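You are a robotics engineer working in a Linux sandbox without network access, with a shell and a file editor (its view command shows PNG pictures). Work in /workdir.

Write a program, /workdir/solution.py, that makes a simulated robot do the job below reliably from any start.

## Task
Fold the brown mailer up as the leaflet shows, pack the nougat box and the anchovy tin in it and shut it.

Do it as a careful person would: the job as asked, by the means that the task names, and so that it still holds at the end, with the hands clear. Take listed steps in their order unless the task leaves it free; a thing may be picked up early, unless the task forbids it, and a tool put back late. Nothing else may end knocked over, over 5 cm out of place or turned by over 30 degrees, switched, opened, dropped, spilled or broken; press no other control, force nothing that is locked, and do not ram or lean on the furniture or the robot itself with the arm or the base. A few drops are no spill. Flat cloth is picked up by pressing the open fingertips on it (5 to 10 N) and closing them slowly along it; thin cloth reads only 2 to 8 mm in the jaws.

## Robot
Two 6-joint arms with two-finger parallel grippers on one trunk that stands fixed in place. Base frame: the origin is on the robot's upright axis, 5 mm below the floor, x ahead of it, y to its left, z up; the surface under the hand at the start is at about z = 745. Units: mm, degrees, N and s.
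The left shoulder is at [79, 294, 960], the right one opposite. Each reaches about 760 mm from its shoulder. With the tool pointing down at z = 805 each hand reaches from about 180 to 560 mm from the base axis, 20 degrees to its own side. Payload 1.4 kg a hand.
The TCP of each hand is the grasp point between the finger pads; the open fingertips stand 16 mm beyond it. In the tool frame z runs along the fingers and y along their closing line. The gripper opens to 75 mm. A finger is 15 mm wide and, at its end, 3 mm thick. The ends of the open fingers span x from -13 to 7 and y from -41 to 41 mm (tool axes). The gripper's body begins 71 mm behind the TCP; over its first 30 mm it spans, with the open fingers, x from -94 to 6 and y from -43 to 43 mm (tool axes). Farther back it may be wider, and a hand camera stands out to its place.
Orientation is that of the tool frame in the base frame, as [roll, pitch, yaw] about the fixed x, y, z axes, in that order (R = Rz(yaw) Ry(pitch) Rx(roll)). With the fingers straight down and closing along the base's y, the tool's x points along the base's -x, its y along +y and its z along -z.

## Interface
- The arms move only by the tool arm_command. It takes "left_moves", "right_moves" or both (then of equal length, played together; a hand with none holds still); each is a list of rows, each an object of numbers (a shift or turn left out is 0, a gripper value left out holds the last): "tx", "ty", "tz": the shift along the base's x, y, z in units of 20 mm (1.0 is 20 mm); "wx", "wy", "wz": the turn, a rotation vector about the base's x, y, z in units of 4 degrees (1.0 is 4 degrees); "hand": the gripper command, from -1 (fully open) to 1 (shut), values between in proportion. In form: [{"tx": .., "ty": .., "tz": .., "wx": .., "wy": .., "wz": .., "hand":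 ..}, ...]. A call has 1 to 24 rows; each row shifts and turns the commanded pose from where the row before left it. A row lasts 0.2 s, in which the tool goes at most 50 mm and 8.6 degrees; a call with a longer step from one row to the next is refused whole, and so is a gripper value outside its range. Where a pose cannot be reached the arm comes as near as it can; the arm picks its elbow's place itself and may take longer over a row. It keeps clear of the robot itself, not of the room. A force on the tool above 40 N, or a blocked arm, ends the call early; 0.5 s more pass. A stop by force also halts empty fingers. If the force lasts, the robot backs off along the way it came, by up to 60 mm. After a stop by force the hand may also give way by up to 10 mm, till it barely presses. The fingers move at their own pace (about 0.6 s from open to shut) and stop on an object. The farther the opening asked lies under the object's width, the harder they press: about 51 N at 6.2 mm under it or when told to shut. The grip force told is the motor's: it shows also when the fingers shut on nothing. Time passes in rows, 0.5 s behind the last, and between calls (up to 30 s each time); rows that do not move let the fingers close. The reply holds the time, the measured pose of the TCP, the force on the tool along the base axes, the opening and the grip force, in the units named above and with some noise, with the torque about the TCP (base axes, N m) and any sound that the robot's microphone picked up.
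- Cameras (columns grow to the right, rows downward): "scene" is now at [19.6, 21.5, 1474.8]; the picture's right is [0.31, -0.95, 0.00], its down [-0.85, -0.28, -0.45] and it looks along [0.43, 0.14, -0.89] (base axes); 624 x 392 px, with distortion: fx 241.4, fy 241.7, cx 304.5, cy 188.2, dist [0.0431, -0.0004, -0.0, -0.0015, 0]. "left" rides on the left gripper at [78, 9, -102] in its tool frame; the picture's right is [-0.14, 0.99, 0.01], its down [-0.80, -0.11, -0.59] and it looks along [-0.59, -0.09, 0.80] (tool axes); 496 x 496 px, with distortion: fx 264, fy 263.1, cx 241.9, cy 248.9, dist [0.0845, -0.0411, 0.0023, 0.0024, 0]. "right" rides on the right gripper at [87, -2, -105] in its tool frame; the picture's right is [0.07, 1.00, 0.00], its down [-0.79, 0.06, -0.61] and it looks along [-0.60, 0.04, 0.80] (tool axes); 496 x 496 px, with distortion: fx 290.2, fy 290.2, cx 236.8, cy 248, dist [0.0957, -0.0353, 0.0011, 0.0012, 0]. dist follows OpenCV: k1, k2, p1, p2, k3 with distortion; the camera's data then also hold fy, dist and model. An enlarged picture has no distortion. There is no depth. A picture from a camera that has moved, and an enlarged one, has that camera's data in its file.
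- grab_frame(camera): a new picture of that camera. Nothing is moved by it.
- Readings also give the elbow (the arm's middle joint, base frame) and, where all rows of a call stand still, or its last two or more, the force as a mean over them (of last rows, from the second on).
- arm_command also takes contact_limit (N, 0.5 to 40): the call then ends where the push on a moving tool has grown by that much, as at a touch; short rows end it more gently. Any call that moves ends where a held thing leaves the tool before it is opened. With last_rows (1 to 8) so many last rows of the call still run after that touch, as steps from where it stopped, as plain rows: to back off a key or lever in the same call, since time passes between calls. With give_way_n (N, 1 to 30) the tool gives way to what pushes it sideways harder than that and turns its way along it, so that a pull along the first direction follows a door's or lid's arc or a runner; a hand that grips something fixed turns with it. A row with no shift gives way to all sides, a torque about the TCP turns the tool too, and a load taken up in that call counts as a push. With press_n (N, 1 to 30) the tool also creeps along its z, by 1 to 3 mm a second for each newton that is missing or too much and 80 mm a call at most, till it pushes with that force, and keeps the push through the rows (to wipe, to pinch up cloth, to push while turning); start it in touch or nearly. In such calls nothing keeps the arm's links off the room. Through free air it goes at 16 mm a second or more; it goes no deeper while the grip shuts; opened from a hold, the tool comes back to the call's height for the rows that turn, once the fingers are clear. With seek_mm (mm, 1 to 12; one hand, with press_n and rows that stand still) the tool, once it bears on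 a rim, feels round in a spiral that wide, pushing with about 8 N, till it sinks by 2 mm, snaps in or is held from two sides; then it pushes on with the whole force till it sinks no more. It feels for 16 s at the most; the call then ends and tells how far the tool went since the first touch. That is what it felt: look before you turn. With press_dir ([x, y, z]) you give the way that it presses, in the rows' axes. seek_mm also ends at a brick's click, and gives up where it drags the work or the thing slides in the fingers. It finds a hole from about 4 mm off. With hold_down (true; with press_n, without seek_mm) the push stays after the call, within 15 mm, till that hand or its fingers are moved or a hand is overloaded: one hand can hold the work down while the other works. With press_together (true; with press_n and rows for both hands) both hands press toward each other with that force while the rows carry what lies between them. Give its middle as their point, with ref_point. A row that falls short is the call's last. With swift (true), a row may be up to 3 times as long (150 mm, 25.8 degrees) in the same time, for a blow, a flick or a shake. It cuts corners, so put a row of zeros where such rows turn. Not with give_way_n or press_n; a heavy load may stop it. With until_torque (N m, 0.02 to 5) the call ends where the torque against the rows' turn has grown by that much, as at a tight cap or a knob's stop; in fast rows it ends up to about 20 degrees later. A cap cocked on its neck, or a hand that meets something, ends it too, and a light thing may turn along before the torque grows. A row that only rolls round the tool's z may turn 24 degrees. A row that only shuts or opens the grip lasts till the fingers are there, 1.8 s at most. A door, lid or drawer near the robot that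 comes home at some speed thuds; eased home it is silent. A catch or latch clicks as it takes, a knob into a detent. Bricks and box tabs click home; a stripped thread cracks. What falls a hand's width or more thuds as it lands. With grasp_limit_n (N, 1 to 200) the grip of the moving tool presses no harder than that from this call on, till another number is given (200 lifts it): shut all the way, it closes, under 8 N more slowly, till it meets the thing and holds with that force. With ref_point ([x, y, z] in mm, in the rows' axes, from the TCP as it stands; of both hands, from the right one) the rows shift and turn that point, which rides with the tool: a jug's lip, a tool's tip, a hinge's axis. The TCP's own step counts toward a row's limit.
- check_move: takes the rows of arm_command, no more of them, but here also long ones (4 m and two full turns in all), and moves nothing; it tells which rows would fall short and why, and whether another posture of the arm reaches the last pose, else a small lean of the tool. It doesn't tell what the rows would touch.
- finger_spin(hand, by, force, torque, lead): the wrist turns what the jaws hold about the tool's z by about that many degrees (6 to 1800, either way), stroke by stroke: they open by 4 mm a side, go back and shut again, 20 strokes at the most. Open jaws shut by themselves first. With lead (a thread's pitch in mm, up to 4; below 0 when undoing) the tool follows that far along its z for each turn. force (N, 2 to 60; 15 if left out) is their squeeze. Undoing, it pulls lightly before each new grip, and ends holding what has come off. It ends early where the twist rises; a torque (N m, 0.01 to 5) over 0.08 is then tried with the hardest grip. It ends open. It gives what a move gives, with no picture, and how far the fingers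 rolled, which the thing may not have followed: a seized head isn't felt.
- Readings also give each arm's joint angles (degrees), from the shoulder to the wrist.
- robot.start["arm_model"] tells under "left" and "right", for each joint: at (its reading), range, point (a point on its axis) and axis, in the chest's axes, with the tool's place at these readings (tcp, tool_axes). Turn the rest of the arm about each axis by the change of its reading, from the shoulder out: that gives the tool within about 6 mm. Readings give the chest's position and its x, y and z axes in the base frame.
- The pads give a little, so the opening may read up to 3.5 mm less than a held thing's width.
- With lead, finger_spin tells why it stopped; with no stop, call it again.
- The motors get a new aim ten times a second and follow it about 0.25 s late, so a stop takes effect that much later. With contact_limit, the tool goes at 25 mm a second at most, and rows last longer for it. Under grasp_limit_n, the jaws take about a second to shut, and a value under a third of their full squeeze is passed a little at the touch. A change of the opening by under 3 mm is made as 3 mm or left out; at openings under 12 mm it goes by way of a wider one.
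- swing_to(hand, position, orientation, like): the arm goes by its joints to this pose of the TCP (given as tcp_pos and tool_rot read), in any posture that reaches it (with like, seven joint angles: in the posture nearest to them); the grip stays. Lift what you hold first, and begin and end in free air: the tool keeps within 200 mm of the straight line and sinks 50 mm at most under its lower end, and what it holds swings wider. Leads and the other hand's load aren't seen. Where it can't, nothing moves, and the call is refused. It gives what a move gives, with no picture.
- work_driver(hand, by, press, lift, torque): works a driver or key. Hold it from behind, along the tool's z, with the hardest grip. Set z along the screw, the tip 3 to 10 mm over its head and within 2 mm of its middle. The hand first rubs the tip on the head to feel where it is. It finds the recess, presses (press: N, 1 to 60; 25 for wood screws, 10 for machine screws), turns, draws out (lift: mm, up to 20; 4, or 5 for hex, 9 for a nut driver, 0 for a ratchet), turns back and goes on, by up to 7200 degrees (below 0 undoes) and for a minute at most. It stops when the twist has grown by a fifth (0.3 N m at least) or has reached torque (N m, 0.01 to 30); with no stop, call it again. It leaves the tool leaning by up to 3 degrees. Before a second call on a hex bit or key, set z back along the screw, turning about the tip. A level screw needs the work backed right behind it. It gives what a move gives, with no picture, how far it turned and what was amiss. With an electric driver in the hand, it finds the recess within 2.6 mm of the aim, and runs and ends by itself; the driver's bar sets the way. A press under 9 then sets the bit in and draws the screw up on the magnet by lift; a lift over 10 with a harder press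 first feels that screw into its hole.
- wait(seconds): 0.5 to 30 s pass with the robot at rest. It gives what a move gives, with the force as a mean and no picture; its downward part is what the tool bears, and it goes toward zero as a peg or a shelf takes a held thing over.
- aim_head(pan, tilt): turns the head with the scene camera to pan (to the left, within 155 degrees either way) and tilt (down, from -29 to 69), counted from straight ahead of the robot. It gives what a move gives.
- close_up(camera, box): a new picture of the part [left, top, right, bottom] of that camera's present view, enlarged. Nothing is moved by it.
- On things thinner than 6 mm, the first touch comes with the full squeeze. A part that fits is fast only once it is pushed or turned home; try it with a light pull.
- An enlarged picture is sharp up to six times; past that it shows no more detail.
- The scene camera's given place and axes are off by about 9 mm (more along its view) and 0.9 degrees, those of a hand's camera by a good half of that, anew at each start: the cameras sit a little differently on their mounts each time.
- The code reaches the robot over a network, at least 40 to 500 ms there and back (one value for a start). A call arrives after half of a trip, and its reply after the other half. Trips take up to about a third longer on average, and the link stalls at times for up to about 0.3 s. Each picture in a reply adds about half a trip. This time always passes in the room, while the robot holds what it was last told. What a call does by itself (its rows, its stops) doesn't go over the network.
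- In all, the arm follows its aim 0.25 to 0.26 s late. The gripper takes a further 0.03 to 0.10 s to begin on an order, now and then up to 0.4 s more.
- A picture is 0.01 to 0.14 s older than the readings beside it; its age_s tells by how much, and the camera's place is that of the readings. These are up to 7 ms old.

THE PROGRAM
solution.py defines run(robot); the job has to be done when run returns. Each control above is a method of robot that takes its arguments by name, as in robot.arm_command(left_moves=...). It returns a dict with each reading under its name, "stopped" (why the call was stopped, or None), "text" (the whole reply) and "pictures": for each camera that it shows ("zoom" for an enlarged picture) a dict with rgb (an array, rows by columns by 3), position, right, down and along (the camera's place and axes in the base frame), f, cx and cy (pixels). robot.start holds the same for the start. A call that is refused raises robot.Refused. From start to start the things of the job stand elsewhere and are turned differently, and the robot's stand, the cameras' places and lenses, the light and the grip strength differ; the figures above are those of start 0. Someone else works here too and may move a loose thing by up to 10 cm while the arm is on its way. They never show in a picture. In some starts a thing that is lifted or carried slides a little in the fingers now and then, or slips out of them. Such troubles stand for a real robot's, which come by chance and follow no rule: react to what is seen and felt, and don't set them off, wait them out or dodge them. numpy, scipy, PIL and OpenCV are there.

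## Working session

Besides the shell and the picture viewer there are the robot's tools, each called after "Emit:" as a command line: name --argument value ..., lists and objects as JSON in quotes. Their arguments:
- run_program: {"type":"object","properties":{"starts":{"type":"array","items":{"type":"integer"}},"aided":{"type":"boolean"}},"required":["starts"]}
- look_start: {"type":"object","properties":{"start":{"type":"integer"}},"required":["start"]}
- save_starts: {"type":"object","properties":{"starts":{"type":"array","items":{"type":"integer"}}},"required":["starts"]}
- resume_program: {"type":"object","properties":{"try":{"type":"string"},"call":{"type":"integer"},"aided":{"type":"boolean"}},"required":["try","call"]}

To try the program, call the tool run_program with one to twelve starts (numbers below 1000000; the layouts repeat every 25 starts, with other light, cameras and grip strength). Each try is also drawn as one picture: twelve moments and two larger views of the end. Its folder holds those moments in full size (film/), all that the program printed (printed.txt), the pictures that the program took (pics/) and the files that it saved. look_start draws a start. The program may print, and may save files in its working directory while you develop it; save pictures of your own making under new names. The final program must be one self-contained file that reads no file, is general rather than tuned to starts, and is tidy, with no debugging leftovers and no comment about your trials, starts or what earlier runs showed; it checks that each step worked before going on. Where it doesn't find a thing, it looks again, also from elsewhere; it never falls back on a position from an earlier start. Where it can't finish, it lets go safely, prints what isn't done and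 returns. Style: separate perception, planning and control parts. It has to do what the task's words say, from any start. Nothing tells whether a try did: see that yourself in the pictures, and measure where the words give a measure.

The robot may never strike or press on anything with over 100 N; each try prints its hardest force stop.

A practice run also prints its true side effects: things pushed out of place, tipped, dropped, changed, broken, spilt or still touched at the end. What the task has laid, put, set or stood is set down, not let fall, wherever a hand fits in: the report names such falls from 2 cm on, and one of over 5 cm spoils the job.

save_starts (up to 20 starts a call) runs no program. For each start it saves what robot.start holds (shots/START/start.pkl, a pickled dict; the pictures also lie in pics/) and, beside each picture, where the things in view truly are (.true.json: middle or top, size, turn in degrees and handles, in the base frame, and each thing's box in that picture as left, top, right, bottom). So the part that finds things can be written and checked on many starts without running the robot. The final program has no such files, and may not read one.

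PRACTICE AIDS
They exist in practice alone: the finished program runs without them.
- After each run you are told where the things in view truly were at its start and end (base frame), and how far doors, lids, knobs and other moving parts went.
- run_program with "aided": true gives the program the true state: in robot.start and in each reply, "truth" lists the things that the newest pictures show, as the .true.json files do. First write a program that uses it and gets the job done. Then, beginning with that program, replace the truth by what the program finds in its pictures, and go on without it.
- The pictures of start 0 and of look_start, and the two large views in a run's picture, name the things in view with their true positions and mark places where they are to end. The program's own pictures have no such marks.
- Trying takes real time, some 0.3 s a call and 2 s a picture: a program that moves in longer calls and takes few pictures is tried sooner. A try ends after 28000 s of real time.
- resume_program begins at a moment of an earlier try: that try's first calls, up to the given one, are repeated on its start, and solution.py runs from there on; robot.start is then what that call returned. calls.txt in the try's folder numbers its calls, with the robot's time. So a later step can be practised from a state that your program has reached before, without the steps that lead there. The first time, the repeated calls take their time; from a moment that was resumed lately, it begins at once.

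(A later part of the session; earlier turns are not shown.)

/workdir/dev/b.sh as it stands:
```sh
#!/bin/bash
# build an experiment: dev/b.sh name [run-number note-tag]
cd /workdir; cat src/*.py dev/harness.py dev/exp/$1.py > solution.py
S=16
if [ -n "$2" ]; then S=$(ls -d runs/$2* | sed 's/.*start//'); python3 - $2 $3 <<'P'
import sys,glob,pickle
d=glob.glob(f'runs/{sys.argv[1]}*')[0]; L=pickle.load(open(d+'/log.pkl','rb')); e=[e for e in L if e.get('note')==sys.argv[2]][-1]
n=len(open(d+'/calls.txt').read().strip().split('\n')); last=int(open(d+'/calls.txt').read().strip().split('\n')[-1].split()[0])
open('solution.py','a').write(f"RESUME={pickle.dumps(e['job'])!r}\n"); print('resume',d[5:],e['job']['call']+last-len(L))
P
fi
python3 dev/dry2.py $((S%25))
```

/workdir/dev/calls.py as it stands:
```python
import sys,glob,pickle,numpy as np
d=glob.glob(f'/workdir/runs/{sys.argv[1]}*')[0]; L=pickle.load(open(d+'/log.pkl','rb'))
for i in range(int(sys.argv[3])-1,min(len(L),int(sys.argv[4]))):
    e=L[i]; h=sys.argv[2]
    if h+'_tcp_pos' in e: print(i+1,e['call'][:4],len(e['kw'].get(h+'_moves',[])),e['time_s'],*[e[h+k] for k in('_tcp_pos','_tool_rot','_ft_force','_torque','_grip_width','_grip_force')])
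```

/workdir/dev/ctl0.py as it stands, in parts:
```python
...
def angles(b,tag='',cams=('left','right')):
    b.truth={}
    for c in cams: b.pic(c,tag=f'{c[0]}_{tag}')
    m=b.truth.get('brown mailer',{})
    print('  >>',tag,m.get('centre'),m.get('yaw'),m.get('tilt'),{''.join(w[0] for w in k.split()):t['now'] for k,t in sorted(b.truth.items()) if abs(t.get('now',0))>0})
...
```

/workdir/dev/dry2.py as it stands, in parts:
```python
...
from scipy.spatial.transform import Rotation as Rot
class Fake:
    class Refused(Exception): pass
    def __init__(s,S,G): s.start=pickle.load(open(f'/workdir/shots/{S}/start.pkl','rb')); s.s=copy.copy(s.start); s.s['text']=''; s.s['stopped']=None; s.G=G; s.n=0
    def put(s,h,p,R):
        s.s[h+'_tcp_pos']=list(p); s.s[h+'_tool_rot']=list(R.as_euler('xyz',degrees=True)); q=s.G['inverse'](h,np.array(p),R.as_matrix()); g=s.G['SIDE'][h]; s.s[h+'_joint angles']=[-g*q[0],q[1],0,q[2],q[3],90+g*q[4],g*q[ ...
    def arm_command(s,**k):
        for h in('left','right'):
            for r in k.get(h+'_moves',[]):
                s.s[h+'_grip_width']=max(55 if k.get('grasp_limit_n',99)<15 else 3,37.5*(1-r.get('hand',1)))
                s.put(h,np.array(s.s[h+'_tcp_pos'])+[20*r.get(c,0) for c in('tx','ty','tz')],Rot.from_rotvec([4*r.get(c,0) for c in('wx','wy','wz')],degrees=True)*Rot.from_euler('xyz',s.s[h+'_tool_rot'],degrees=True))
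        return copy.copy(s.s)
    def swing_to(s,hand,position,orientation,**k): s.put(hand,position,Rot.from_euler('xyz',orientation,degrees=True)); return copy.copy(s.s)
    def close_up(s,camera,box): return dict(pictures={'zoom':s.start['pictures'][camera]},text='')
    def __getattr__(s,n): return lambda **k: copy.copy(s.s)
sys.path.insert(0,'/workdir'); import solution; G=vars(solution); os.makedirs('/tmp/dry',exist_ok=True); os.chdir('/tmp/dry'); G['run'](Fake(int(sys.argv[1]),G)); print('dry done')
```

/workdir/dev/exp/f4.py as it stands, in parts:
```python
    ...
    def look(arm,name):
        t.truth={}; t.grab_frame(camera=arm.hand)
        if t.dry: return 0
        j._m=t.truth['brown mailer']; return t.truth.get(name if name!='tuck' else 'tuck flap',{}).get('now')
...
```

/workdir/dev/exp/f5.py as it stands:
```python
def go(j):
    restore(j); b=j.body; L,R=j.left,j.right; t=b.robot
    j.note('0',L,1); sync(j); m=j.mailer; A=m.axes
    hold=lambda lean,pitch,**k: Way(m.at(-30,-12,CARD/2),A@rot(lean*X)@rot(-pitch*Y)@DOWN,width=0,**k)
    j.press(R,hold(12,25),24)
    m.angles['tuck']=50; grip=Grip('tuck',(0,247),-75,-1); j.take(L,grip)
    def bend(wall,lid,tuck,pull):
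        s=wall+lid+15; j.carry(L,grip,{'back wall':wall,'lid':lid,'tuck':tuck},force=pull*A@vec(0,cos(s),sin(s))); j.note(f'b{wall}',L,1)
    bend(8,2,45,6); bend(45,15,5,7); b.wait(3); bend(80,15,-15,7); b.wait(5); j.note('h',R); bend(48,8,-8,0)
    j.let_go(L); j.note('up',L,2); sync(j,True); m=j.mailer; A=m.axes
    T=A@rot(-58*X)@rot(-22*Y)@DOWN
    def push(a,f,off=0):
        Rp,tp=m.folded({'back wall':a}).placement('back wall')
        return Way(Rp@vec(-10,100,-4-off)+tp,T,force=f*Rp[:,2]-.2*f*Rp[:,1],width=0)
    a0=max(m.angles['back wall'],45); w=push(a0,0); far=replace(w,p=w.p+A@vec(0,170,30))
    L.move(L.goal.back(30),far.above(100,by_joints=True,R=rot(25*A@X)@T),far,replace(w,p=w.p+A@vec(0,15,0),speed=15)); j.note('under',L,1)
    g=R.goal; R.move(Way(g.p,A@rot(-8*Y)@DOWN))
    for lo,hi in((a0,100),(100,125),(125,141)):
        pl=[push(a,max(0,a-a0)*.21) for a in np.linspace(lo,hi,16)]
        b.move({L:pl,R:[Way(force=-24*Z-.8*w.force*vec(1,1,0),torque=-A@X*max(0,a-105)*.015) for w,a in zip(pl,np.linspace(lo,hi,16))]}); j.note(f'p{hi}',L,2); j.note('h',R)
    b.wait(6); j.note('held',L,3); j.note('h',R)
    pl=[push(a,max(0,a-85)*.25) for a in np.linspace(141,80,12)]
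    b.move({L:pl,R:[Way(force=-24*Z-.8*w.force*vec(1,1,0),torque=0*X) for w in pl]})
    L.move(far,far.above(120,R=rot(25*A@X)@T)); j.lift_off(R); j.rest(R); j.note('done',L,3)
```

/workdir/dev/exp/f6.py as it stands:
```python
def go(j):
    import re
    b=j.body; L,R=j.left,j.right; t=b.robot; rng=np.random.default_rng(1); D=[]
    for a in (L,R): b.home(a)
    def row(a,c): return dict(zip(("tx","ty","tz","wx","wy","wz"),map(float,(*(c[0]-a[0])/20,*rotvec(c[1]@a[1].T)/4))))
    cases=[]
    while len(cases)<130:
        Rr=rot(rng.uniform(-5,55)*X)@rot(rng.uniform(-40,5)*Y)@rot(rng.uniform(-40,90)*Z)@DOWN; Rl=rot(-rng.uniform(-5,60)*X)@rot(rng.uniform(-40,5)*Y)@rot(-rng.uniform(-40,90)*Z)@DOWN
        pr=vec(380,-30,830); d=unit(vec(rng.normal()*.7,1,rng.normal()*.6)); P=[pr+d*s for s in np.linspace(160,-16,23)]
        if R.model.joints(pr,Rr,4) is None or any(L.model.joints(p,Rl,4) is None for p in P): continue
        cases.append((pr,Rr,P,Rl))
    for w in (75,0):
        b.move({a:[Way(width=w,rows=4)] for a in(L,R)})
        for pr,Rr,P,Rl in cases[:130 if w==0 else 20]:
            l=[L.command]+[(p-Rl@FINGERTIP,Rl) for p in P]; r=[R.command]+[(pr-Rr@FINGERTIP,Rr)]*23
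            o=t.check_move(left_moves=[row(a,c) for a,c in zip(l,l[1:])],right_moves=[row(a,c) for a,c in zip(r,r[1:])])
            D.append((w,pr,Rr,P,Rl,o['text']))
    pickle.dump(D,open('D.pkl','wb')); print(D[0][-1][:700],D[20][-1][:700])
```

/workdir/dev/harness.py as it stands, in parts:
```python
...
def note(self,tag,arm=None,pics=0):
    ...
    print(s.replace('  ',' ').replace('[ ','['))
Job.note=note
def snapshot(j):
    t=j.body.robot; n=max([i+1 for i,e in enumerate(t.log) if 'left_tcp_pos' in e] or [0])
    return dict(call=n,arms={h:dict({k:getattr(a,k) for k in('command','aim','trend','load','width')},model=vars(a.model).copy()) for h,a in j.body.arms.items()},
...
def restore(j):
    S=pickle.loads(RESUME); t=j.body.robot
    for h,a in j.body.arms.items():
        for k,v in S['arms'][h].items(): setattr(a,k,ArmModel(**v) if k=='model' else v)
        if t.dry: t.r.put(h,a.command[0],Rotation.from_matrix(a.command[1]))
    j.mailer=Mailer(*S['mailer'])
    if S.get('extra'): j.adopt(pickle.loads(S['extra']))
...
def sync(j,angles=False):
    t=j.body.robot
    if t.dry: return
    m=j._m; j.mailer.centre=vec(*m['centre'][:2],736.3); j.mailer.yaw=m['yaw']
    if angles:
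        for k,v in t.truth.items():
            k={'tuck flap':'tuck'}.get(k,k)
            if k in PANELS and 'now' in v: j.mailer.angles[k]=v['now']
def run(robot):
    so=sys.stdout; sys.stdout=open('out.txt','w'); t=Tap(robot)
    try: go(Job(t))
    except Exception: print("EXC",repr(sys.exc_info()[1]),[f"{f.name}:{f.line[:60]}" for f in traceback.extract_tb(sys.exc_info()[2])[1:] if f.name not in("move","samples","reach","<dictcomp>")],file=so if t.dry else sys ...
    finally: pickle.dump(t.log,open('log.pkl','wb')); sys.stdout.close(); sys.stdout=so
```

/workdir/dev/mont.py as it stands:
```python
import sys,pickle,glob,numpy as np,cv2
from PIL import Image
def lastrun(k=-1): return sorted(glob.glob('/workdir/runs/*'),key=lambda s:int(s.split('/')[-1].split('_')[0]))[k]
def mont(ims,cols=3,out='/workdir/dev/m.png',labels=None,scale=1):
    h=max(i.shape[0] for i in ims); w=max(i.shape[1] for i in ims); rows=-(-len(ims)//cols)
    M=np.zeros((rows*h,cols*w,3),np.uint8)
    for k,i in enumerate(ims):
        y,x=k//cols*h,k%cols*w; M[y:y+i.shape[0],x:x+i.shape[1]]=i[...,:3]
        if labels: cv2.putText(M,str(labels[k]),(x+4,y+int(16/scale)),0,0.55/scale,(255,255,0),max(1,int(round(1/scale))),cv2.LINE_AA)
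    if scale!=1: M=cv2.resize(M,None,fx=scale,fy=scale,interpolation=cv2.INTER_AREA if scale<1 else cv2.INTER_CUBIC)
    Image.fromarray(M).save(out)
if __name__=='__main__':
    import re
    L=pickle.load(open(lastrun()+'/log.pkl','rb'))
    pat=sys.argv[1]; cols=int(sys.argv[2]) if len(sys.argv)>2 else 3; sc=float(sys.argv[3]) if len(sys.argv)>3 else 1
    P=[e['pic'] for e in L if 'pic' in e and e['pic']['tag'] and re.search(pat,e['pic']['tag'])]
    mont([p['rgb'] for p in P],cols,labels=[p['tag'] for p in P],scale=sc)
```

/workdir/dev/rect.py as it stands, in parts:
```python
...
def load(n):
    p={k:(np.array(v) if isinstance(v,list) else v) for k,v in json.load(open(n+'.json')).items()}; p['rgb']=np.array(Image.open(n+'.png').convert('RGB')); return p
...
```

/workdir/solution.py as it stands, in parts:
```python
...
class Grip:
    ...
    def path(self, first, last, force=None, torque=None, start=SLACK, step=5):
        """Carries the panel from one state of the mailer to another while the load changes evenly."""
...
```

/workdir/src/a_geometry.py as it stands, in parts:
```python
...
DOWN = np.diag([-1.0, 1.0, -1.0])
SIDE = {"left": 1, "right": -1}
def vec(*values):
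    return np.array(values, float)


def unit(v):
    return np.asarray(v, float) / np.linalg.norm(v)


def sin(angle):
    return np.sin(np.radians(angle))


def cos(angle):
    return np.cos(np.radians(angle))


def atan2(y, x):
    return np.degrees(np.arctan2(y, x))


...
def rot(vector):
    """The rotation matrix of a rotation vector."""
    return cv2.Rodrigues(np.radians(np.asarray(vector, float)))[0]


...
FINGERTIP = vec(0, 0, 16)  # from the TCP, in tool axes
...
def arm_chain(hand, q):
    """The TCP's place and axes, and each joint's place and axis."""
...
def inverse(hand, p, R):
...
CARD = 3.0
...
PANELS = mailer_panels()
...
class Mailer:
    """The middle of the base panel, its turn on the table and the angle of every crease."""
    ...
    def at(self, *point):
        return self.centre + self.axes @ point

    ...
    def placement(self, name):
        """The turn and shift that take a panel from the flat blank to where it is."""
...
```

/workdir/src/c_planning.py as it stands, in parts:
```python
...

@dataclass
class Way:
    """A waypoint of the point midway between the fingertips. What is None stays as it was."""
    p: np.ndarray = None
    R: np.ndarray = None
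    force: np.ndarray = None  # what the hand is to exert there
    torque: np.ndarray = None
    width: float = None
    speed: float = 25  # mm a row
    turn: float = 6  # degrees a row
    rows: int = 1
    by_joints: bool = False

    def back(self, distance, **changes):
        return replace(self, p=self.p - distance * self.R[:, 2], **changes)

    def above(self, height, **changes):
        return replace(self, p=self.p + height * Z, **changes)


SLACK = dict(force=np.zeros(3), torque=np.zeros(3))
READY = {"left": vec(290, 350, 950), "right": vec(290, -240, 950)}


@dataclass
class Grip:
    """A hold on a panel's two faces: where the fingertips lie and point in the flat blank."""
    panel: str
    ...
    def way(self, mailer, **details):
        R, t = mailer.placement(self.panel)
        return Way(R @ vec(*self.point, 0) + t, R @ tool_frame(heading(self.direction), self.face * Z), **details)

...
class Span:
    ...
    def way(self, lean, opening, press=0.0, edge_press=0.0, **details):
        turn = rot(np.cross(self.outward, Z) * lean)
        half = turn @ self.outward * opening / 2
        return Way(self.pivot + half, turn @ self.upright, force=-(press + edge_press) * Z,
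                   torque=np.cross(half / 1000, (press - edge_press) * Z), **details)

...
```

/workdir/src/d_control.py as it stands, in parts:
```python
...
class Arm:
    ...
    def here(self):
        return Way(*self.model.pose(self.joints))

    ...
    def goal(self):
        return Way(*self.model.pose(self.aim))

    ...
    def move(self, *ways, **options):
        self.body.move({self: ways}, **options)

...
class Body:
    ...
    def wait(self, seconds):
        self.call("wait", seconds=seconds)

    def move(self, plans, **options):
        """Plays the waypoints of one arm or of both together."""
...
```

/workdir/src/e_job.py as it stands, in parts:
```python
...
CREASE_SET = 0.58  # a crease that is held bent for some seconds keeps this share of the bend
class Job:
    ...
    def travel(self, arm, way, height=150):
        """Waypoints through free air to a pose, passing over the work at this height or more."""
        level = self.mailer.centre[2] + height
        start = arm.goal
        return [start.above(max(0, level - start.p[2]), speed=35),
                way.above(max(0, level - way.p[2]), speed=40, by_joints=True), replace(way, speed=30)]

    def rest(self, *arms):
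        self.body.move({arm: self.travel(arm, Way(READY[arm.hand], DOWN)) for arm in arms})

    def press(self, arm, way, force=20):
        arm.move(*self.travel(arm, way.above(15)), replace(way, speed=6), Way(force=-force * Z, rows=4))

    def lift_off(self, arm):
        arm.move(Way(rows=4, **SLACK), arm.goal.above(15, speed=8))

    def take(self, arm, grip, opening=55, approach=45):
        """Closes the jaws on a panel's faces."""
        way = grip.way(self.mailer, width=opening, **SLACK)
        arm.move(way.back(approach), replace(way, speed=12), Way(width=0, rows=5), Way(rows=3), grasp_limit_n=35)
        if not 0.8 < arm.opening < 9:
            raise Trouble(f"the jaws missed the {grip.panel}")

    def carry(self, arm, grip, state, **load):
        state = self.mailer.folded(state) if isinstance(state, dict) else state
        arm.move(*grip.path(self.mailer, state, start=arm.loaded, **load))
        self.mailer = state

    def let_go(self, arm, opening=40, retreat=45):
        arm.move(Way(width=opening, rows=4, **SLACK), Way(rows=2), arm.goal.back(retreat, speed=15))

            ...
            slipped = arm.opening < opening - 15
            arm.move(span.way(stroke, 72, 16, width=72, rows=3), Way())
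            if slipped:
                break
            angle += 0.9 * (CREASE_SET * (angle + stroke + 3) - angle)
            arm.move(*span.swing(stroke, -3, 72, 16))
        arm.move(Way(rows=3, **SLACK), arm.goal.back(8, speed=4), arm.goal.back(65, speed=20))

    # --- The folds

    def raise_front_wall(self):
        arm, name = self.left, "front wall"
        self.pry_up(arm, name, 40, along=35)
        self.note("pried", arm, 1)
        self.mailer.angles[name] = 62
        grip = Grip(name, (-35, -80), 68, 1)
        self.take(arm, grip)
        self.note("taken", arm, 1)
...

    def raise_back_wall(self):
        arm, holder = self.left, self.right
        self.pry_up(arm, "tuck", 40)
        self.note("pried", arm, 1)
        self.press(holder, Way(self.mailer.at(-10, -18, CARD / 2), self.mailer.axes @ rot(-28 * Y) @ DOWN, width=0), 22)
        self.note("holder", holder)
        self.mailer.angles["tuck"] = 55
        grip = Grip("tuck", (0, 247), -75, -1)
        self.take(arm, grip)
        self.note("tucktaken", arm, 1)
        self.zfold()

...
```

```bash
cd /workdir && cat > dev/an8.py <<'P'
import pickle,re,sys,collections
sys.path.insert(0,'.')
from solution import *
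D=pickle.load(open('runs/034_start16/D.pkl','rb'))
print(collections.Counter(re.sub(r'[\d.]+','#',d[-1])[:170] for d in D).most_common(6))
def first(t):
    m=re.search(r"row (\d+): the arm would meet the other",t); return int(m.group(1)) if m else (None if 'every row' in t else -1)
print([first(d[-1]) for d in D[:20]]); print([first(d[-1]) for d in D[20:]])
P
python3 dev/an8.py
```

```text
[('every row is in reach', 75), ('left hand would fall short: row #, #, #, #, #, # (row #: the arm would meet the other arm; short by # mm and # degrees; another posture of the arm reaches the last pose)', 8), ('left hand would fall short: row #, #, #, #, #, #, #, #, # (row #: the arm would meet the other arm; short by # mm and # degrees; another posture of the arm reaches the la', 5), ('left hand would fall short: row #, #, #, #, #, #, #, # (row #: the arm would meet the other arm; short by # mm and # degrees; another posture of the arm reaches the last ', 5), ('left hand would fall short: row #, #, #, #, #, #, #, #, #, #, #, # (row #: the arm would meet the other arm; short by # mm and # degrees; another posture of the arm reach', 5), ('left hand would fall short: row # (row #: the arm would meet the other arm; short by # mm and # degrees; another posture of the arm reaches the last pose)', 5)]
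[None, 17, 15, None, 16, None, None, None, 12, 22, 12, 18, None, 3, -1, 20, None, None, None, None]
[None, 17, 15, None, 16, None, None, None, 12, 22, 12, 18, None, 4, -1, 20, None, None, None, None, 9, 8, 1, None, None, None, 7, 18, 23, 21, 14, 10, None, 18, 8, 12, 22, None, 3, 23, None, 23, 23, None, None, None, None, 16, None, 15, 18, 19, 23, None, None, 21, 16, None, 18, None, None, 11, None, None, -1, None, None, -1, 1, 5, None, None, 22, -1, None, 7, 1, 11, 4, None, 18, 17, None, 17, None, -1, None, 2, None, None, 18, 21, None, 19, None, None, None, None, None, 7, None, None, None, 5, 10, None, None, None, 20, 1, 1, None, None, None, 6, None, 15, 15, None, -1, None, None, None, None, None, -1, None, None, None, None]
```

```bash
cd /workdir && cat >> dev/an8.py <<'P'
np.set_printoptions(precision=0,suppress=True,linewidth=200)
def frames(h,p,R):
    q=inverse(h,p-R@FINGERTIP,R); J=arm_chain(h,q)[2]; R4=rot(q[0]*Z)@rot((q[1]+q[2]+q[3]-180)*Y)
    return np.r_[p,R.ravel(),J[4][0],R4.ravel(),J[3][0],J[2][0]]
A=[];B=[];lab=[];cid=[]
for k,(w,pr,Rr,P,Rl,t) in enumerate(D[20:]):
    f=first(t)
    if f==-1 or f==1: continue
    for i,p in enumerate(P):
        if f is not None and i+1>f: break
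        A.append(frames('left',p,Rl));B.append(frames('right',pr,Rr));lab.append(f is not None and i+1==f);cid.append(k)
A=np.array(A);B=np.array(B);lab=np.array(lab)
def sph(F,x):
    T=lambda v:F[:,:3]+F[:,3:12].reshape(-1,3,3)@v; W=lambda v:F[:,12:15]+F[:,15:24].reshape(-1,3,3)@v
    C=[T(vec(x[0],0,x[1]+t*(x[2]-x[1]))) for t in(0,.5,1)]+[T(vec(x[4],0,x[5])),W(vec(x[7],0,x[8])),F[:,24:27],T(vec(x[11],0,x[12]))]
    return np.stack(C,1),np.array([x[3]]*3+[x[6],x[9],x[10],x[13]])
def dist(x,full=False):
    a,r=sph(A,x);b,_=sph(B,x); d=(np.linalg.norm(a[:,:,None]-b[:,None],axis=-1)-r[:,None]-r[None]).reshape(len(A),-1)
    return d if full else d.min(1)
def res(x):
    d=dist(x); return np.r_[np.where(lab,3*np.maximum(d,0),np.minimum(d,0)),.05*(x-x0)]
x0=vec(-44,-90,-170,45,82,-120,25,45,0,40,40,-20,-50,25); best=None; rng=np.random.default_rng(0)
for k in range(12):
    s=least_squares(res,x0+rng.normal(size=len(x0))*12*(k>0),loss='soft_l1',f_scale=6,max_nfev=40)
    if best is None or s.cost<best.cost: best=s
print(best.x,best.cost); d=dist(best.x,True); print(d.min(1)[lab]); print(collections.Counter(tuple(sorted(divmod(int(i),7))) for i in d.argmin(1)[lab])); print(np.sort(d.min(1)[~lab])[:20])
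P
python3 dev/an8.py | tail -n +4
```

```text
[ -36.  -91. -241.   24.   28. -113.   20.   73.  -17.   32.    3.  -40.  -16.    4.] 3333.105107922142
[-18. -10.  -7.   1. -11. -20.  -8.  -1.   2.  -7.   0.  -9.  -3. -12. -18.  -1.  -4. -20.  -2.  23. -15.   1.   3.   2. -15. -15. -16. -12.  -8.   0.   1. -16.   4.   4.   9.  -4.   3.   2.  -8.
 -10. -11. -13.  11.  -2.  -1.   3. -20.   9.   1. -15.  12.   9. -14.]
Counter({(4, 4): 33, (0, 3): 6, (1, 4): 5, (3, 4): 2, (0, 0): 2, (2, 4): 2, (6, 6): 1, (0, 6): 1, (0, 4): 1})
[-35. -34. -31. -30. -24. -24. -18. -17. -14. -13. -13. -12. -12. -12. -11. -10.  -9.  -9.  -9.  -9.]
```

```bash
cd /workdir && python3 - <<'P'
s=open('dev/dry2.py').read()
s=s.replace("""        for h in('left','right'):
            for r in k.get(h+'_moves',[]):
""","""        worst=(99,)
        for i in range(max(len(k.get(h+'_moves',[])) for h in('left','right'))):
          if i: worst=min(worst,s.gap())
          for h in('left','right'):
            for r in k.get(h+'_moves',[])[i:i+1]:
""").replace("""degrees=True))
        return copy.copy(s.s)
""","""degrees=True))
        worst=min(worst,s.gap())
        if worst[0]<8: print('CLOSE %.0f %s'%worst,[f'{f.name}:{f.lineno}' for f in traceback.extract_stack() if 'solution' in f.filename][1:-3])
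        return copy.copy(s.s)
    def gap(s):
        G=s.G; S=[]
        for h in('left','right'):
            R=Rot.from_euler('xyz',s.s[h+'_tool_rot'],degrees=True).as_matrix(); p=np.array(s.s[h+'_tcp_pos']); q=G['inverse'](h,p,R); J=G['arm_chain'](h,q)[2]; R4=G['rot']([0,0,q[0]])@G['rot']([0,q[1]+q[2]+q[3]-180,0])
            S.append(np.array([p+R@[x,y,z+16] for n,x,y,z,r in HAND]+[J[4][0]+R4@[73,0,-10],J[4][0]+R4@[30,0,0],J[3][0]]))
        r=np.array([a[4] for a in HAND]+[38,35,40]); n=[a[0] for a in HAND]+['motor','wrist','j4']; d=np.linalg.norm(S[0][:,None]-S[1][None],axis=2)-r[:,None]-r
        a,b=divmod(d.argmin(),len(r)); return d.min(),n[a]+'/'+n[b]
""",1).replace("class Fake:","""import traceback
HAND=[('rail',x,y,-88,19) for x in(-78,-54,-30,-6) for y in(-26,0,26)]+[('cyl',-44,0,z,30) for z in(-120,-150,-180)]+[('cam',82,0,-130,20),('cam',40,0,-130,10)]
class Fake:""")
open('dev/dry2.py','w').write(s)
P
dev/b.sh f5 032 pried; python3 - <<'P'
s=open('/workdir/dev/exp/f5.py').read()
a=s.index("    g=R.goal"); 
s=s[:a].replace('m.at(-30,-12','m.at(-20,-10').replace('hold(12,25)','hold(12,20)')+'''    F=lambda a: np.interp(a,[a0,100,141],[0,8,19])
    for lo,hi in((a0,100),(100,125),(125,141)):
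        aa=np.linspace(lo,hi,24); pl=[push(a,F(a)) for a in aa]
        b.move({L:pl,R:[Way(force=-24*Z-.25*w.force*vec(1,1,0)) for w in pl]}); j.note(f'p{hi}',L,2); j.note('h',R)
    b.wait(6); j.note('held',L,3); j.note('h',R)
    pl=[push(a,max(0,a-85)*.3) for a in np.linspace(141,80,12)]
    b.move({L:pl,R:[Way(force=-24*Z-.25*w.force*vec(1,1,0)) for w in pl]})
    L.move(far,far.above(120,R=rot(25*A@X)@T)); j.lift_off(R); j.rest(R); j.note('done',L,3)
'''
open('/workdir/dev/exp/f5.py','w').write(s)
P
echo; dev/b.sh f5 032 pried
```

```text
resume 032_start16 87
EXC Trouble('the right hand cannot reach [368.  77. 886.]') ['go:L.move(far,far.above(120,R=rot(25*A@X)@T)); j.lift_off(R); j', 'rest:self.body.move({arm: self.travel(arm, Way(READY[arm.hand], D']
dry done

resume 032_start16 87
dry done
```

```bash
cd /workdir && cp solution.py /tmp/s.py && cp runs/033_start16/solution.py solution.py && sed 's/worst\[0\]<8/worst[0]<60/' dev/dry2.py > /tmp/d.py && python3 /tmp/d.py 16; cp /tmp/s.py solution.py; python3 /tmp/d.py 16
```

```text
EXC Trouble('the right hand cannot reach [368.  77. 886.]') ['go:L.move(far,far.above(120,R=rot(25*A@X)@T)); j.lift_off(R); j', 'rest:self.body.move({arm: self.travel(arm, Way(READY[arm.hand], D']
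dry done
dry done
```

```bash
cd /workdir && sed -n 9,20p dev/dry2.py | cut -c1-200; grep -c CLOSE /tmp/dry/out.txt; cat /tmp/dry/out.txt | head
```

```text
        s.s[h+'_tcp_pos']=list(p); s.s[h+'_tool_rot']=list(R.as_euler('xyz',degrees=True)); q=s.G['inverse'](h,np.array(p),R.as_matrix()); g=s.G['SIDE'][h]; s.s[h+'_joint angles']=[-g*q[0],q[1],0,q[2]
    def arm_command(s,**k):
        worst=(99,)
        for i in range(max(len(k.get(h+'_moves',[])) for h in('left','right'))):
          if i: worst=min(worst,s.gap())
          for h in('left','right'):
            for r in k.get(h+'_moves',[])[i:i+1]:
                s.s[h+'_grip_width']=max(55 if k.get('grasp_limit_n',99)<15 else 3,37.5*(1-r.get('hand',1)))
                s.put(h,np.array(s.s[h+'_tcp_pos'])+[20*r.get(c,0) for c in('tx','ty','tz')],Rot.from_rotvec([4*r.get(c,0) for c in('wx','wy','wz')],degrees=True)*Rot.from_euler('xyz',s.s[h+'_tool_rot
        worst=min(worst,s.gap())
        if worst[0]<8: print('CLOSE %.0f %s'%worst,[f'{f.name}:{f.lineno}' for f in traceback.extract_stack() if 'solution' in f.filename][1:-3])
        return copy.copy(s.s)
3
CLOSE 42 rail/motor ['go:655']
CLOSE 42 rail/motor ['go:655']
CLOSE 43 rail/motor ['go:658']
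```

```bash
cd /workdir && sed -i "s/f.filename\]\[1:-3\])/f.filename][1:-3],file=sys.stderr)/" dev/dry2.py && cp runs/033_start16/solution.py solution.py && sed 's/worst\[0\]<8/worst[0]<60/' dev/dry2.py > /tmp/d.py && python3 /tmp/d.py 16; cp /tmp/s.py solution.py
```

```text
EXC Trouble('the right hand cannot reach [368.  77. 886.]') ['go:L.move(far,far.above(120,R=rot(25*A@X)@T)); j.lift_off(R); j', 'rest:self.body.move({arm: self.travel(arm, Way(READY[arm.hand], D']
dry doneCLOSE -5 rail/motor ['go:655']
CLOSE -12 rail/motor ['go:655']
CLOSE -1 rail/motor ['go:655']
CLOSE -7 rail/motor ['go:658']
```

Emit:
resume_program --try "032_start16" --call 87 --aided true

```text
start 16: the program ran to its end; ended at 293 s after 40 calls; force stops 0; side effects: none; picture: runs/035_start16/film.png
truly, at the start (base frame, mm): brown mailer middle [385.0, -4.0, 736.0], turned -90.0 degrees; nougat box middle [308.0, -323.0, 743.0], turned 109.0 degrees; brown mailer inside top [389.0, -4.0, 738.0], turned -90.0 degrees; anchovy tin middle [465.0, 285.0, 745.0], turned 5.0 degrees; brown mailer right wall top middle [386.0, -162.0, 736.0], turned to -0.0 degrees (shut 90.0, open 0.0); brown mailer right inner wall middle [386.0, -195.0, 736.0], turned to 0.0 degrees (shut 90.0, open 0.0); brown mailer right outer wall middle [385.0, -128.0, 736.0], turned to -0.0 degrees (shut 90.0, open 0.0); brown mailer right front ear middle [302.0, -118.0, 736.0], turned to -0.0 degrees (shut 90.0, open 0.0); brown mailer right back ear middle [468.0, -117.0, 736.0], turned to -0.0 degrees (shut 90.0, open 0.0); brown mailer front wall middle [300.0, -5.0, 736.0], turned to 0.0 degrees (shut 90.0, open 0.0); brown mailer back wall middle [469.0, -4.0, 736.0],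 turned to -0.0 degrees (shut 90.0, open 0.0); brown mailer right lid wing middle [553.0, -108.0, 736.0], turned to 0.0 degrees (shut 90.0, open 0.0); steel barrel middle [381.0, 660.0, 782.0], turned -66.0 degrees; brown mailer lid middle [552.0, -3.0, 736.0], turned to -0.0 degrees (shut 90.0, open 0.0); mailer leaflet middle [501.0, -462.0, 867.0], turned -118.0 degrees; brown mailer left front ear middle [301.0, 109.0, 736.0], turned to -0.0 degrees (shut 90.0, open 0.0)
truly, at the end (base frame, mm): brown mailer middle [402.0, 91.0, 736.0], turned -11.0 degrees; nougat box middle [308.0, -323.0, 743.0], turned 109.0 degrees; brown mailer inside top [403.0, 95.0, 738.0], turned -11.0 degrees; anchovy tin middle [476.0, 449.0, 745.0], turned 0.0 degrees; brown mailer tuck flap middle [435.0, 260.0, 888.0], turned to 0.9 degrees (shut 90.0, open 0.0); brown mailer lid middle [426.0, 213.0, 825.0], turned to -0.4 degrees (shut 90.0, open 0.0); brown mailer left lid wing middle [323.0, 233.0, 826.0], turned to 0.1 degrees (shut 90.0, open 0.0); brown mailer right lid wing middle [528.0, 193.0, 826.0], turned to 0.0 degrees (shut 90.0, open 0.0); brown mailer back wall middle [416.0, 162.0, 760.0], turned to 52.1 degrees (shut 90.0, open 0.0); brown mailer left back ear middle [304.0, 183.0, 759.0], turned to 0.0 degrees (shut 90.0, open 0.0); brown mailer right back ear middle [527.0, 140.0, 759.0], turned to 0.0 degrees (shut 90.0, open 0.0); mailer leaflet middle [501.0, -462.0, 867.0], turned -118.0 degrees; steel barrel middle [381.0, 660.0, 782.0], turned -66.0 degrees; brown mailer front wall middle [391.0, 35.0, 766.0], turned to 84.1 degrees (shut 90.0, open 0.0); brown mailer left outer wall middle [280.0, 115.0, 736.0], turned to 0.0 degrees (shut 90.0, open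 0.0); brown mailer left front ear middle [279.0, 56.0, 765.0], turned to -1.1 degrees (shut 90.0, open 0.0)
truly, parts that move: brown mailer right wall top turns from 90 (shut) to 0 (open) degrees: -0 at the start, -0 to -0 on the way, 0 at the end; brown mailer right inner wall turns from 90 (shut) to 0 (open) degrees: 0 at the start, 0 to 0 on the way, 0 at the end; brown mailer right outer wall turns from 90 (shut) to 0 (open) degrees: -0 at the start, -0 to -0 on the way, 0 at the end; brown mailer right front ear turns from 90 (shut) to 0 (open) degrees: -0 at the start, -1.2 to -0 on the way, -1.1 at the end; brown mailer right back ear turns from 90 (shut) to 0 (open) degrees: -0 at the start, -0 to -0 on the way, 0 at the end; brown mailer front wall turns from 90 (shut) to 0 (open) degrees: 0 at the start, 0 to 84.1 on the way, 84.1 at the end; brown mailer back wall turns from 90 (shut) to 0 (open) degrees: -0 at the start, -0 to 99.4 on the way, 52.1 at the end; brown mailer right lid wing turns from 90 (shut) to 0 (open) degrees: 0 at the start, 0 to 0.1 on the way, 0 at the end
```

```bash
cd /workdir && cat $(ls -d runs/*|tail -1)/out.txt
```

```text
0 #0 t219 l e[5.2 0.6 3.1][0.1 -1.3 0.1] F[0. 0. 0.] w72.2 | [401.0, 89.0, 736.0] -11.0 fw=84 tf=40
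b8 #5 t233 l e[-1.9 2.5 2.1][-0.  0.2 0.5] F[1. 5.3 2.5] w2.2 | [401.0, 89.0, 736.0] -11.0 bw=9 fw=84 lfe=-1 l=5 rfe=-1 tf=40
b45 #7 t235 l e[0.5 -0.1 0.4][-0.6 -0.1 -0.3] F[0.3 1.8 6.8] w2.2 | [402.0, 90.0, 736.0] -11.0 bw=52 fw=84 lfe=-1 l=7 rfe=-1 tf=6
b80 #10 t241 l e[-0.4 -0.2 -0.2][-0.5 -0.1 -0.8] F[-0.5 -2.4 6.6] w2.2 | [402.0, 90.0, 736.0] -11.0 bw=87 fw=84 lfe=-1 l=6 rfe=-1 tf=-12
h #12 t247 r e[-7.2 -3.8 -7. ][-1.5 0.7 -0. ] F[0.  0. -24.] w0.0
b48 #13 t249 l e[-0.4 5.7 -5.2][2.4 0.6 0.4] F[0. 0. 0.] w2.2 | [402.0, 91.0, 736.0] -11.0 bw=51 fw=84 lfe=-1 l=1 rfe=-1 tf=-3
up #15 t252 l e[1.5 3. -4.1][0.4 0. 0.3] F[0. 0. 0.] w40.3 | [402.0, 91.0, 736.0] -11.0 bw=44 fw=84 lfe=-1 rfe=-1 tf=3
under #18 t257 l e[-5.  2.3 -1.5][0.1 1.1 -0.5] F[0. 0. 0.] w0.0 | [402.0, 91.0, 736.0] -11.0 bw=46 fw=84 lfe=-1 rfe=-1 tf=3
p100 #20 t262 l e[-6.6 1.1 -3.6][0.2 0.9 -0.5] F[-1.5 -7.5 -3. ] w0.0 | [402.0, 91.0, 736.0] -11.0 bw=97 fw=84 lfe=-1 l=-5 rfe=-1 tf=2
h #22 t262 r e[-5.9 -1.2 -4.6][-1.  0.4 -0.1] F[0.4  1.9 -24. ] w0.0
p125 #23 t268 l e[-2.1 20.3 -26.2][6.5 1.2 2.5] F[-2. -10.2 -10.8] w0.0 | [402.0, 91.0, 736.0] -11.0 bw=99 fw=84 lfe=-1 l=-7 rfe=-1
h #25 t268 r e[-6.3 0.2 -3.5][-0.6 0.3 0.1] F[0.5  2.5 -24. ] w0.0
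p141 #26 t274 l e[-0.5 33.2 -34.6][9.4 2. 4.9] F[-1.7 -8.8 -17.2] w0.0 | [402.0, 91.0, 736.0] -11.0 bw=68 fw=84 lfe=-1 rfe=-1
h #28 t274 r e[-5.7 -0.5 -2.7][-0.7 0.2 -0. ] F[0.4  2.2 -24. ] w0.0
held #29 t280 l e[-0.5 33.3 -34.6][9.4 2. 4.9] F[-1.7 -8.8 -17.2] w0.0 | [402.0, 91.0, 736.0] -11.0 bw=68 fw=84 lfe=-1 rfe=-1
h #33 t280 r e[-5.7 -0.5 -2.7][-0.7 0.2 -0. ] F[0.4  2.2 -24. ] w0.0
done #37 t293 l e[1.4 2.8 3.6][0.1 -0.5 0.2] F[0. 0. 0.] w0.0 | [402.0, 91.0, 736.0] -11.0 bw=52 fw=84 lfe=-1
```

```bash
cd /workdir && python3 dev/mont.py '[lr]_p1(00|25)|s_held' 5 0.7; python3 dev/calls.py 035 left 20 29
```

```text
20 arm_ 24 262.2 [395.0, 154.0, 784.7] [-121.0, 13.5, -174.3] [3.8, 7.4, -1.0] [-0.07, 0.01, -0.06] 0.0 23.2
23 arm_ 24 267.9 [395.3, 153.5, 757.4] [-127.5, 14.0, -172.9] [2.8, 14.8, 6.5] [-0.02, 0.01, -0.07] 0.0 23.8
26 arm_ 24 273.6 [394.4, 155.9, 741.7] [-130.6, 13.7, -171.2] [-0.6, 20.9, 17.8] [-0.1, 0.05, -0.1] 0.0 23.3
29 wait 0 280.4 [394.4, 156.0, 741.7] [-130.6, 13.7, -171.2] [0.0, 21.4, 17.6] [-0.02, 0.06, -0.13] 0.0 23.7
```

View /workdir/dev/m.png

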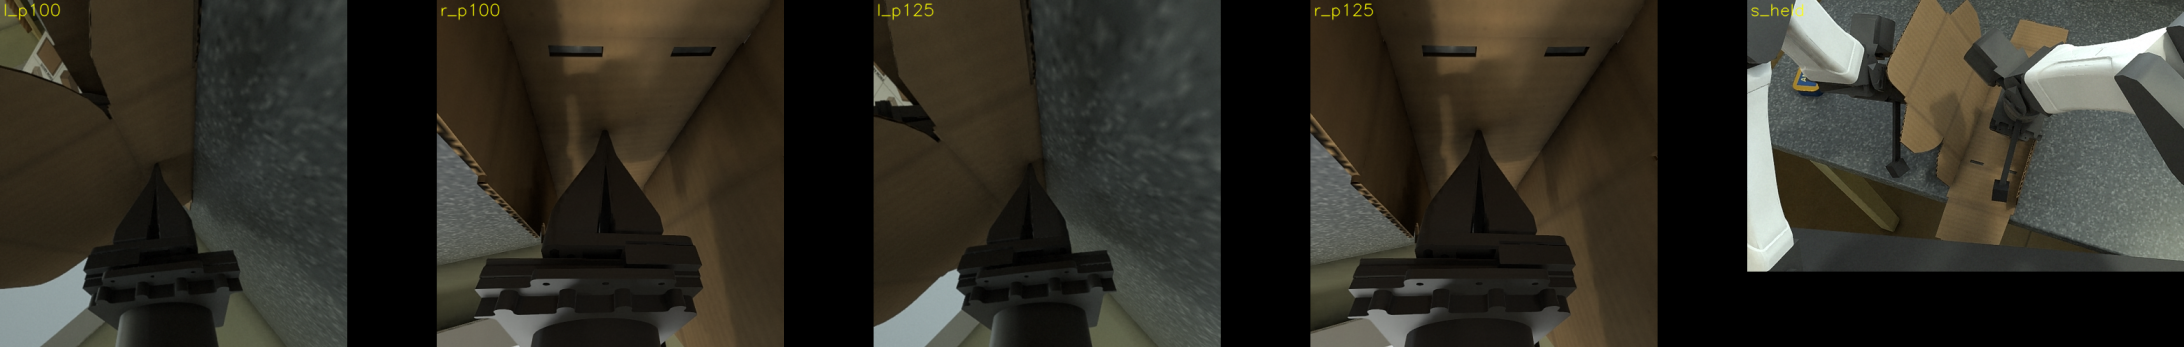

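```bash
cd /workdir && python3 - <<'P'
s=open('src/c_planning.py').read()
s=s.replace('''@dataclass
class Span:''','''@dataclass
class Push:
    """A fingertip that turns a panel about its crease by pushing on its outer face."""
    hinge: np.ndarray
    axis: np.ndarray
    lever: np.ndarray  # from the hinge to the fingertip while the panel lies flat

    @classmethod
    def on(cls, mailer, name, point):
        panel = PANELS[name]
        R, t = mailer.placement(panel.parent)
        tip = vec(*point, -CARD / 2 - 2.5)
        hinge = panel.crease + panel.axis * ((tip - panel.crease) @ panel.axis)
        return cls(R @ hinge + t, R @ panel.axis, R @ (tip - hinge))

    def at(self, angle):
        return self.hinge + rot(self.axis * angle) @ self.lever

    def onward(self, angle):
        return unit(np.cross(self.axis, self.at(angle) - self.hinge))

    def angle_of(self, p):
        return 90 + atan2((p - self.hinge) @ self.onward(90), (p - self.hinge) @ self.onward(0))


@dataclass
class Span:''')
open('src/c_planning.py','w').write(s)
s=open('src/e_job.py').read()
s=s.replace('''    # --- The folds
''','''    def push_round(self, arm, push, goal, tool=None, dwell=5, most=24):
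        """Pushes a panel round to an angle, as hard as it takes, and holds it there for the crease to set."""
        force = 0.0
        for count in range(45):
            angle = push.angle_of(arm.here.p)
            short = np.radians(goal - angle) * np.linalg.norm(push.lever)
            force = np.clip(force + np.clip(0.2 * short, -2, 1.2), 0, most)
            ahead = min(angle + 8, goal)
            arm.move(Way(push.at(ahead), tool and tool(ahead), force * push.onward((angle + ahead) / 2), rows=2))
            self.trace(f"{angle:.0f}/{force:.0f}/{np.linalg.norm(np.cross(arm.here.p-push.hinge,push.axis)):.0f}")
            dwell -= angle > goal - 4 or force == most
            if dwell < 0:
                break
        rest = CREASE_SET * angle
        arm.move(*[Way(push.at(a), tool and tool(a), force * max(0, a - rest) / (angle - rest) * push.onward(a))
                   for a in np.linspace(angle, rest - 8, 10)])

    # --- The folds
''')
open('src/e_job.py','w').write(s)
s=open('dev/harness.py').read()
s=s.replace("Job.note=note\n","Job.note=note\nJob.trace=lambda s,x: print(x,end=' ')\n")
open('dev/harness.py','w').write(s)
open('dev/exp/f7.py','w').write('''def go(j):
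    restore(j); b=j.body; L,R=j.left,j.right; t=b.robot; A=j.mailer.axes; w=L.goal
    j.push_round(L,Push.on(j.mailer,'back wall',(-10,102)),141); j.note('p',L,2)
    far=replace(w,p=w.p+A@vec(0,155,30))
    L.move(far,far.above(120,R=rot(25*A@X)@w.R)); j.lift_off(R); j.rest(R); j.note('done',L,3)
''')
P
dev/b.sh f7 035 under
```

```text
resume 035_start16 105
dry done
```

Emit:
resume_program --try "035_start16" --call 105 --aided true

```text
start 16: the program ran to its end; ended at 286 s after 27 calls; force stops 0; side effects: none; picture: runs/036_start16/film.png
truly, at the start (base frame, mm): brown mailer middle [385.0, -4.0, 736.0], turned -90.0 degrees; nougat box middle [308.0, -323.0, 743.0], turned 109.0 degrees; brown mailer inside top [389.0, -4.0, 738.0], turned -90.0 degrees; anchovy tin middle [465.0, 285.0, 745.0], turned 5.0 degrees; brown mailer right wall top middle [386.0, -162.0, 736.0], turned to -0.0 degrees (shut 90.0, open 0.0); brown mailer right inner wall middle [386.0, -195.0, 736.0], turned to 0.0 degrees (shut 90.0, open 0.0); brown mailer right outer wall middle [385.0, -128.0, 736.0], turned to -0.0 degrees (shut 90.0, open 0.0); brown mailer right front ear middle [302.0, -118.0, 736.0], turned to -0.0 degrees (shut 90.0, open 0.0); brown mailer right back ear middle [468.0, -117.0, 736.0], turned to -0.0 degrees (shut 90.0, open 0.0); brown mailer front wall middle [300.0, -5.0, 736.0], turned to 0.0 degrees (shut 90.0, open 0.0); brown mailer back wall middle [469.0, -4.0, 736.0], turned to -0.0 degrees (shut 90.0, open 0.0); brown mailer right lid wing middle [553.0, -108.0, 736.0], turned to 0.0 degrees (shut 90.0, open 0.0); steel barrel middle [381.0, 660.0, 782.0], turned -66.0 degrees; brown mailer lid middle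 [552.0, -3.0, 736.0], turned to -0.0 degrees (shut 90.0, open 0.0); mailer leaflet middle [501.0, -462.0, 867.0], turned -118.0 degrees; brown mailer left front ear middle [301.0, 109.0, 736.0], turned to -0.0 degrees (shut 90.0, open 0.0)
truly, at the end (base frame, mm): brown mailer middle [402.0, 91.0, 736.0], turned -11.0 degrees; nougat box middle [308.0, -323.0, 743.0], turned 109.0 degrees; brown mailer inside top [403.0, 95.0, 738.0], turned -11.0 degrees; anchovy tin middle [476.0, 449.0, 745.0], turned 0.0 degrees; brown mailer tuck flap middle [433.0, 252.0, 887.0], turned to 0.7 degrees (shut 90.0, open 0.0); brown mailer lid middle [423.0, 197.0, 832.0], turned to -29.7 degrees (shut 90.0, open 0.0); brown mailer left lid wing middle [320.0, 217.0, 832.0], turned to 0.1 degrees (shut 90.0, open 0.0); brown mailer right lid wing middle [525.0, 177.0, 832.0], turned to 0.0 degrees (shut 90.0, open 0.0); brown mailer back wall middle [414.0, 152.0, 766.0], turned to 74.2 degrees (shut 90.0, open 0.0); brown mailer left back ear middle [302.0, 174.0, 764.0], turned to -1.1 degrees (shut 90.0, open 0.0); brown mailer right back ear middle [526.0, 131.0, 764.0], turned to -1.1 degrees (shut 90.0, open 0.0); mailer leaflet middle [501.0, -462.0, 867.0], turned -118.0 degrees; steel barrel middle [381.0, 660.0, 782.0], turned -66.0 degrees; brown mailer left outer wall middle [280.0, 115.0, 736.0], turned to 0.0 degrees (shut 90.0, open 0.0); brown mailer front wall middle [391.0, 35.0, 766.0], turned to 84.1 degrees (shut 90.0, open 0.0); brown mailer left front ear middle [279.0, 56.0, 765.0], turned to -1.1 degrees (shut 90.0, open 0.0)
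truly, parts that move: brown mailer right wall top turns from 90 (shut) to 0 (open) degrees: -0 at the start, -0 to -0 on the way, 0 at the end; brown mailer right inner wall turns from 90 (shut) to 0 (open) degrees: 0 at the start, 0 to 0 on the way, 0 at the end; brown mailer right outer wall turns from 90 (shut) to 0 (open) degrees: -0 at the start, -0 to -0 on the way, 0 at the end; brown mailer right front ear turns from 90 (shut) to 0 (open) degrees: -0 at the start, -1.2 to -0 on the way, -1.1 at the end; brown mailer right back ear turns from 90 (shut) to 0 (open) degrees: -0 at the start, -4.6 to -0 on the way, -1.1 at the end; brown mailer front wall turns from 90 (shut) to 0 (open) degrees: 0 at the start, 0 to 84.1 on the way, 84.1 at the end; brown mailer back wall turns from 90 (shut) to 0 (open) degrees: -0 at the start, -0 to 137 on the way, 74.2 at the end; brown mailer right lid wing turns from 90 (shut) to 0 (open) degrees: 0 at the start, 0 to 0.1 on the way, 0 at the end
```

```bash
cd /workdir && cat $(ls -d runs/*|tail -1)/out.txt
```

```text
33/1/49 43/2/49 54/4/50 67/5/52 80/6/54 96/7/53 105/8/50 110/10/48 116/11/48 124/12/48 134/13/49 143/13/48 144/12/48 144/12/48 144/12/48 143/11/48 144/11/48 p #18 t277 l e[3.6 2.9 1.6][0.6 -0.4 0.2] F[0. 0. 0.] w0.0 | [402.0, 91.0, 736.0] -11.0 bw=80 fw=84 lbe=-1 lfe=-1 l=-30 rbe=-1 rfe=-1
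done #23 t286 l e[-0.2 0.7 3.7][-0.1 -0.5 0. ] F[0. 0. 0.] w0.0 | [402.0, 91.0, 736.0] -11.0 bw=74 fw=84 lbe=-1 lfe=-1 l=-30 rbe=-1
```

```bash
cd /workdir && python3 - <<'P'
s=open('src/e_job.py').read()
a=s.index('    def raise_back_wall')
s=s[:a]+'''    def hold_base(self, arm, point, lean, pitch=20):
        self.press(arm, Way(self.mailer.at(*point, CARD / 2), rot(-SIDE[arm.hand] * lean * X) @ rot(-pitch * Y) @ DOWN, width=0), 24)

    def lift_lid(self):
        arm = self.left
        self.mailer.angles["tuck"] += 10
        grip = Grip("tuck", (0, 247), -75, -1)
        self.take(arm, grip)
        for wall, lid, tuck, pull, pause in ((8, 2, 45, 6, 0), (45, 15, 5, 7, 3), (80, 15, -15, 7, 5), (48, 8, -8, 0, 0)):
            along = self.mailer.axes @ vec(0, cos(wall + lid + 15), sin(wall + lid + 15))
            self.carry(arm, grip, {"back wall": wall, "lid": lid, "tuck": tuck}, force=pull * along)
            if pause:
                self.body.wait(pause)
        self.let_go(arm, retreat=75)

    def push_back_wall(self):
        arm, axes = self.left, self.mailer.axes
        push = Push.on(self.mailer, "back wall", (-10, 102))
        start = Way(push.at(max(45, self.mailer.angles["back wall"] - 10)) + 15 * axes[:, 1], axes @ rot(-58 * X) @ rot(-22 * Y) @ DOWN, width=0)
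        behind = replace(start, p=self.mailer.at(-10, 260, 60))
        over = behind.above(110, R=rot(25 * axes[:, 0]) @ start.R)
        arm.move(*self.travel(arm, over, 230), behind, replace(start, speed=15))
        self.push_round(arm, push, 157, dwell=8)
        arm.move(behind, over)

    def shift(self, goal):
        """Slides the mailer over the table by its front wall."""
        arm = self.left
        self.mailer.angles["front wall"] += 4
        grip = Grip("front wall", (-25, -85), 80, 1)
        arm.move(*self.travel(arm, grip.way(self.mailer, width=50).back(60), 210))
        self.take(arm, grip)
        self.carry(arm, grip, replace(goal, angles=self.mailer.angles))
        self.let_go(arm)

    def fold_ear(self, side, end):
        arm, name = self.body.arms[side], f"{side} {end} ear"
        push = Push.on(self.mailer, name, (-126 * SIDE[side], 62 if end == "back" else -62))
        level = push.at(110)[2] - self.mailer.centre[2] - 8

        def tool(angle):
            return rot(25 * unit(np.cross(push.onward(max(angle, 90)), Z))) @ rot(75 * SIDE[side] * Z) @ DOWN

        first = self.mailer.angles[name] - 30
        arm.move(*self.travel(arm, Way(push.at(first), tool(first), width=0).back(70), 120), Way(push.at(first), speed=12))
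        self.push_round(arm, push, 152, tool, most=14)
        arm.move(arm.goal.back(75, speed=15))
'''
open('src/e_job.py','w').write(s)
s=open('dev/harness.py').read()
s=s.replace("def run(robot):","""def look(j,tag,arm=None,pics=3):
    j.note(tag,arm or j.left,pics); sync(j,True)
def run(robot):""")
open('dev/harness.py','w').write(s)
open('dev/exp/f8.py','w').write('''def go(j):
    restore(j); b=j.body; L,R=j.left,j.right; t=b.robot
    j.mailer.angles.update({'back wall':74,'lid':-30}); look(j,'0',pics=2)
    j.hold_base(R,(-20,-10),12); j.push_back_wall(); j.lift_off(R); j.rest(R); j.mailer.angles.update({'back wall':84}); look(j,'back')
    j.shift(Mailer(vec(405,40,736.3),-90)); j.rest(L); look(j,'B')
    for side,H in(('left',R),('right',L)):
        j.hold_base(H,(0,0),25,5)
        for end in('front','back'):
            j.fold_ear(side,end); look(j,side[0]+end[0],b.arms[side],2)
        j.lift_off(H); j.rest(L,R); look(j,side)
''')
P
dev/b.sh f8 036 done
```

```text
resume 036_start16 128
dry done
```

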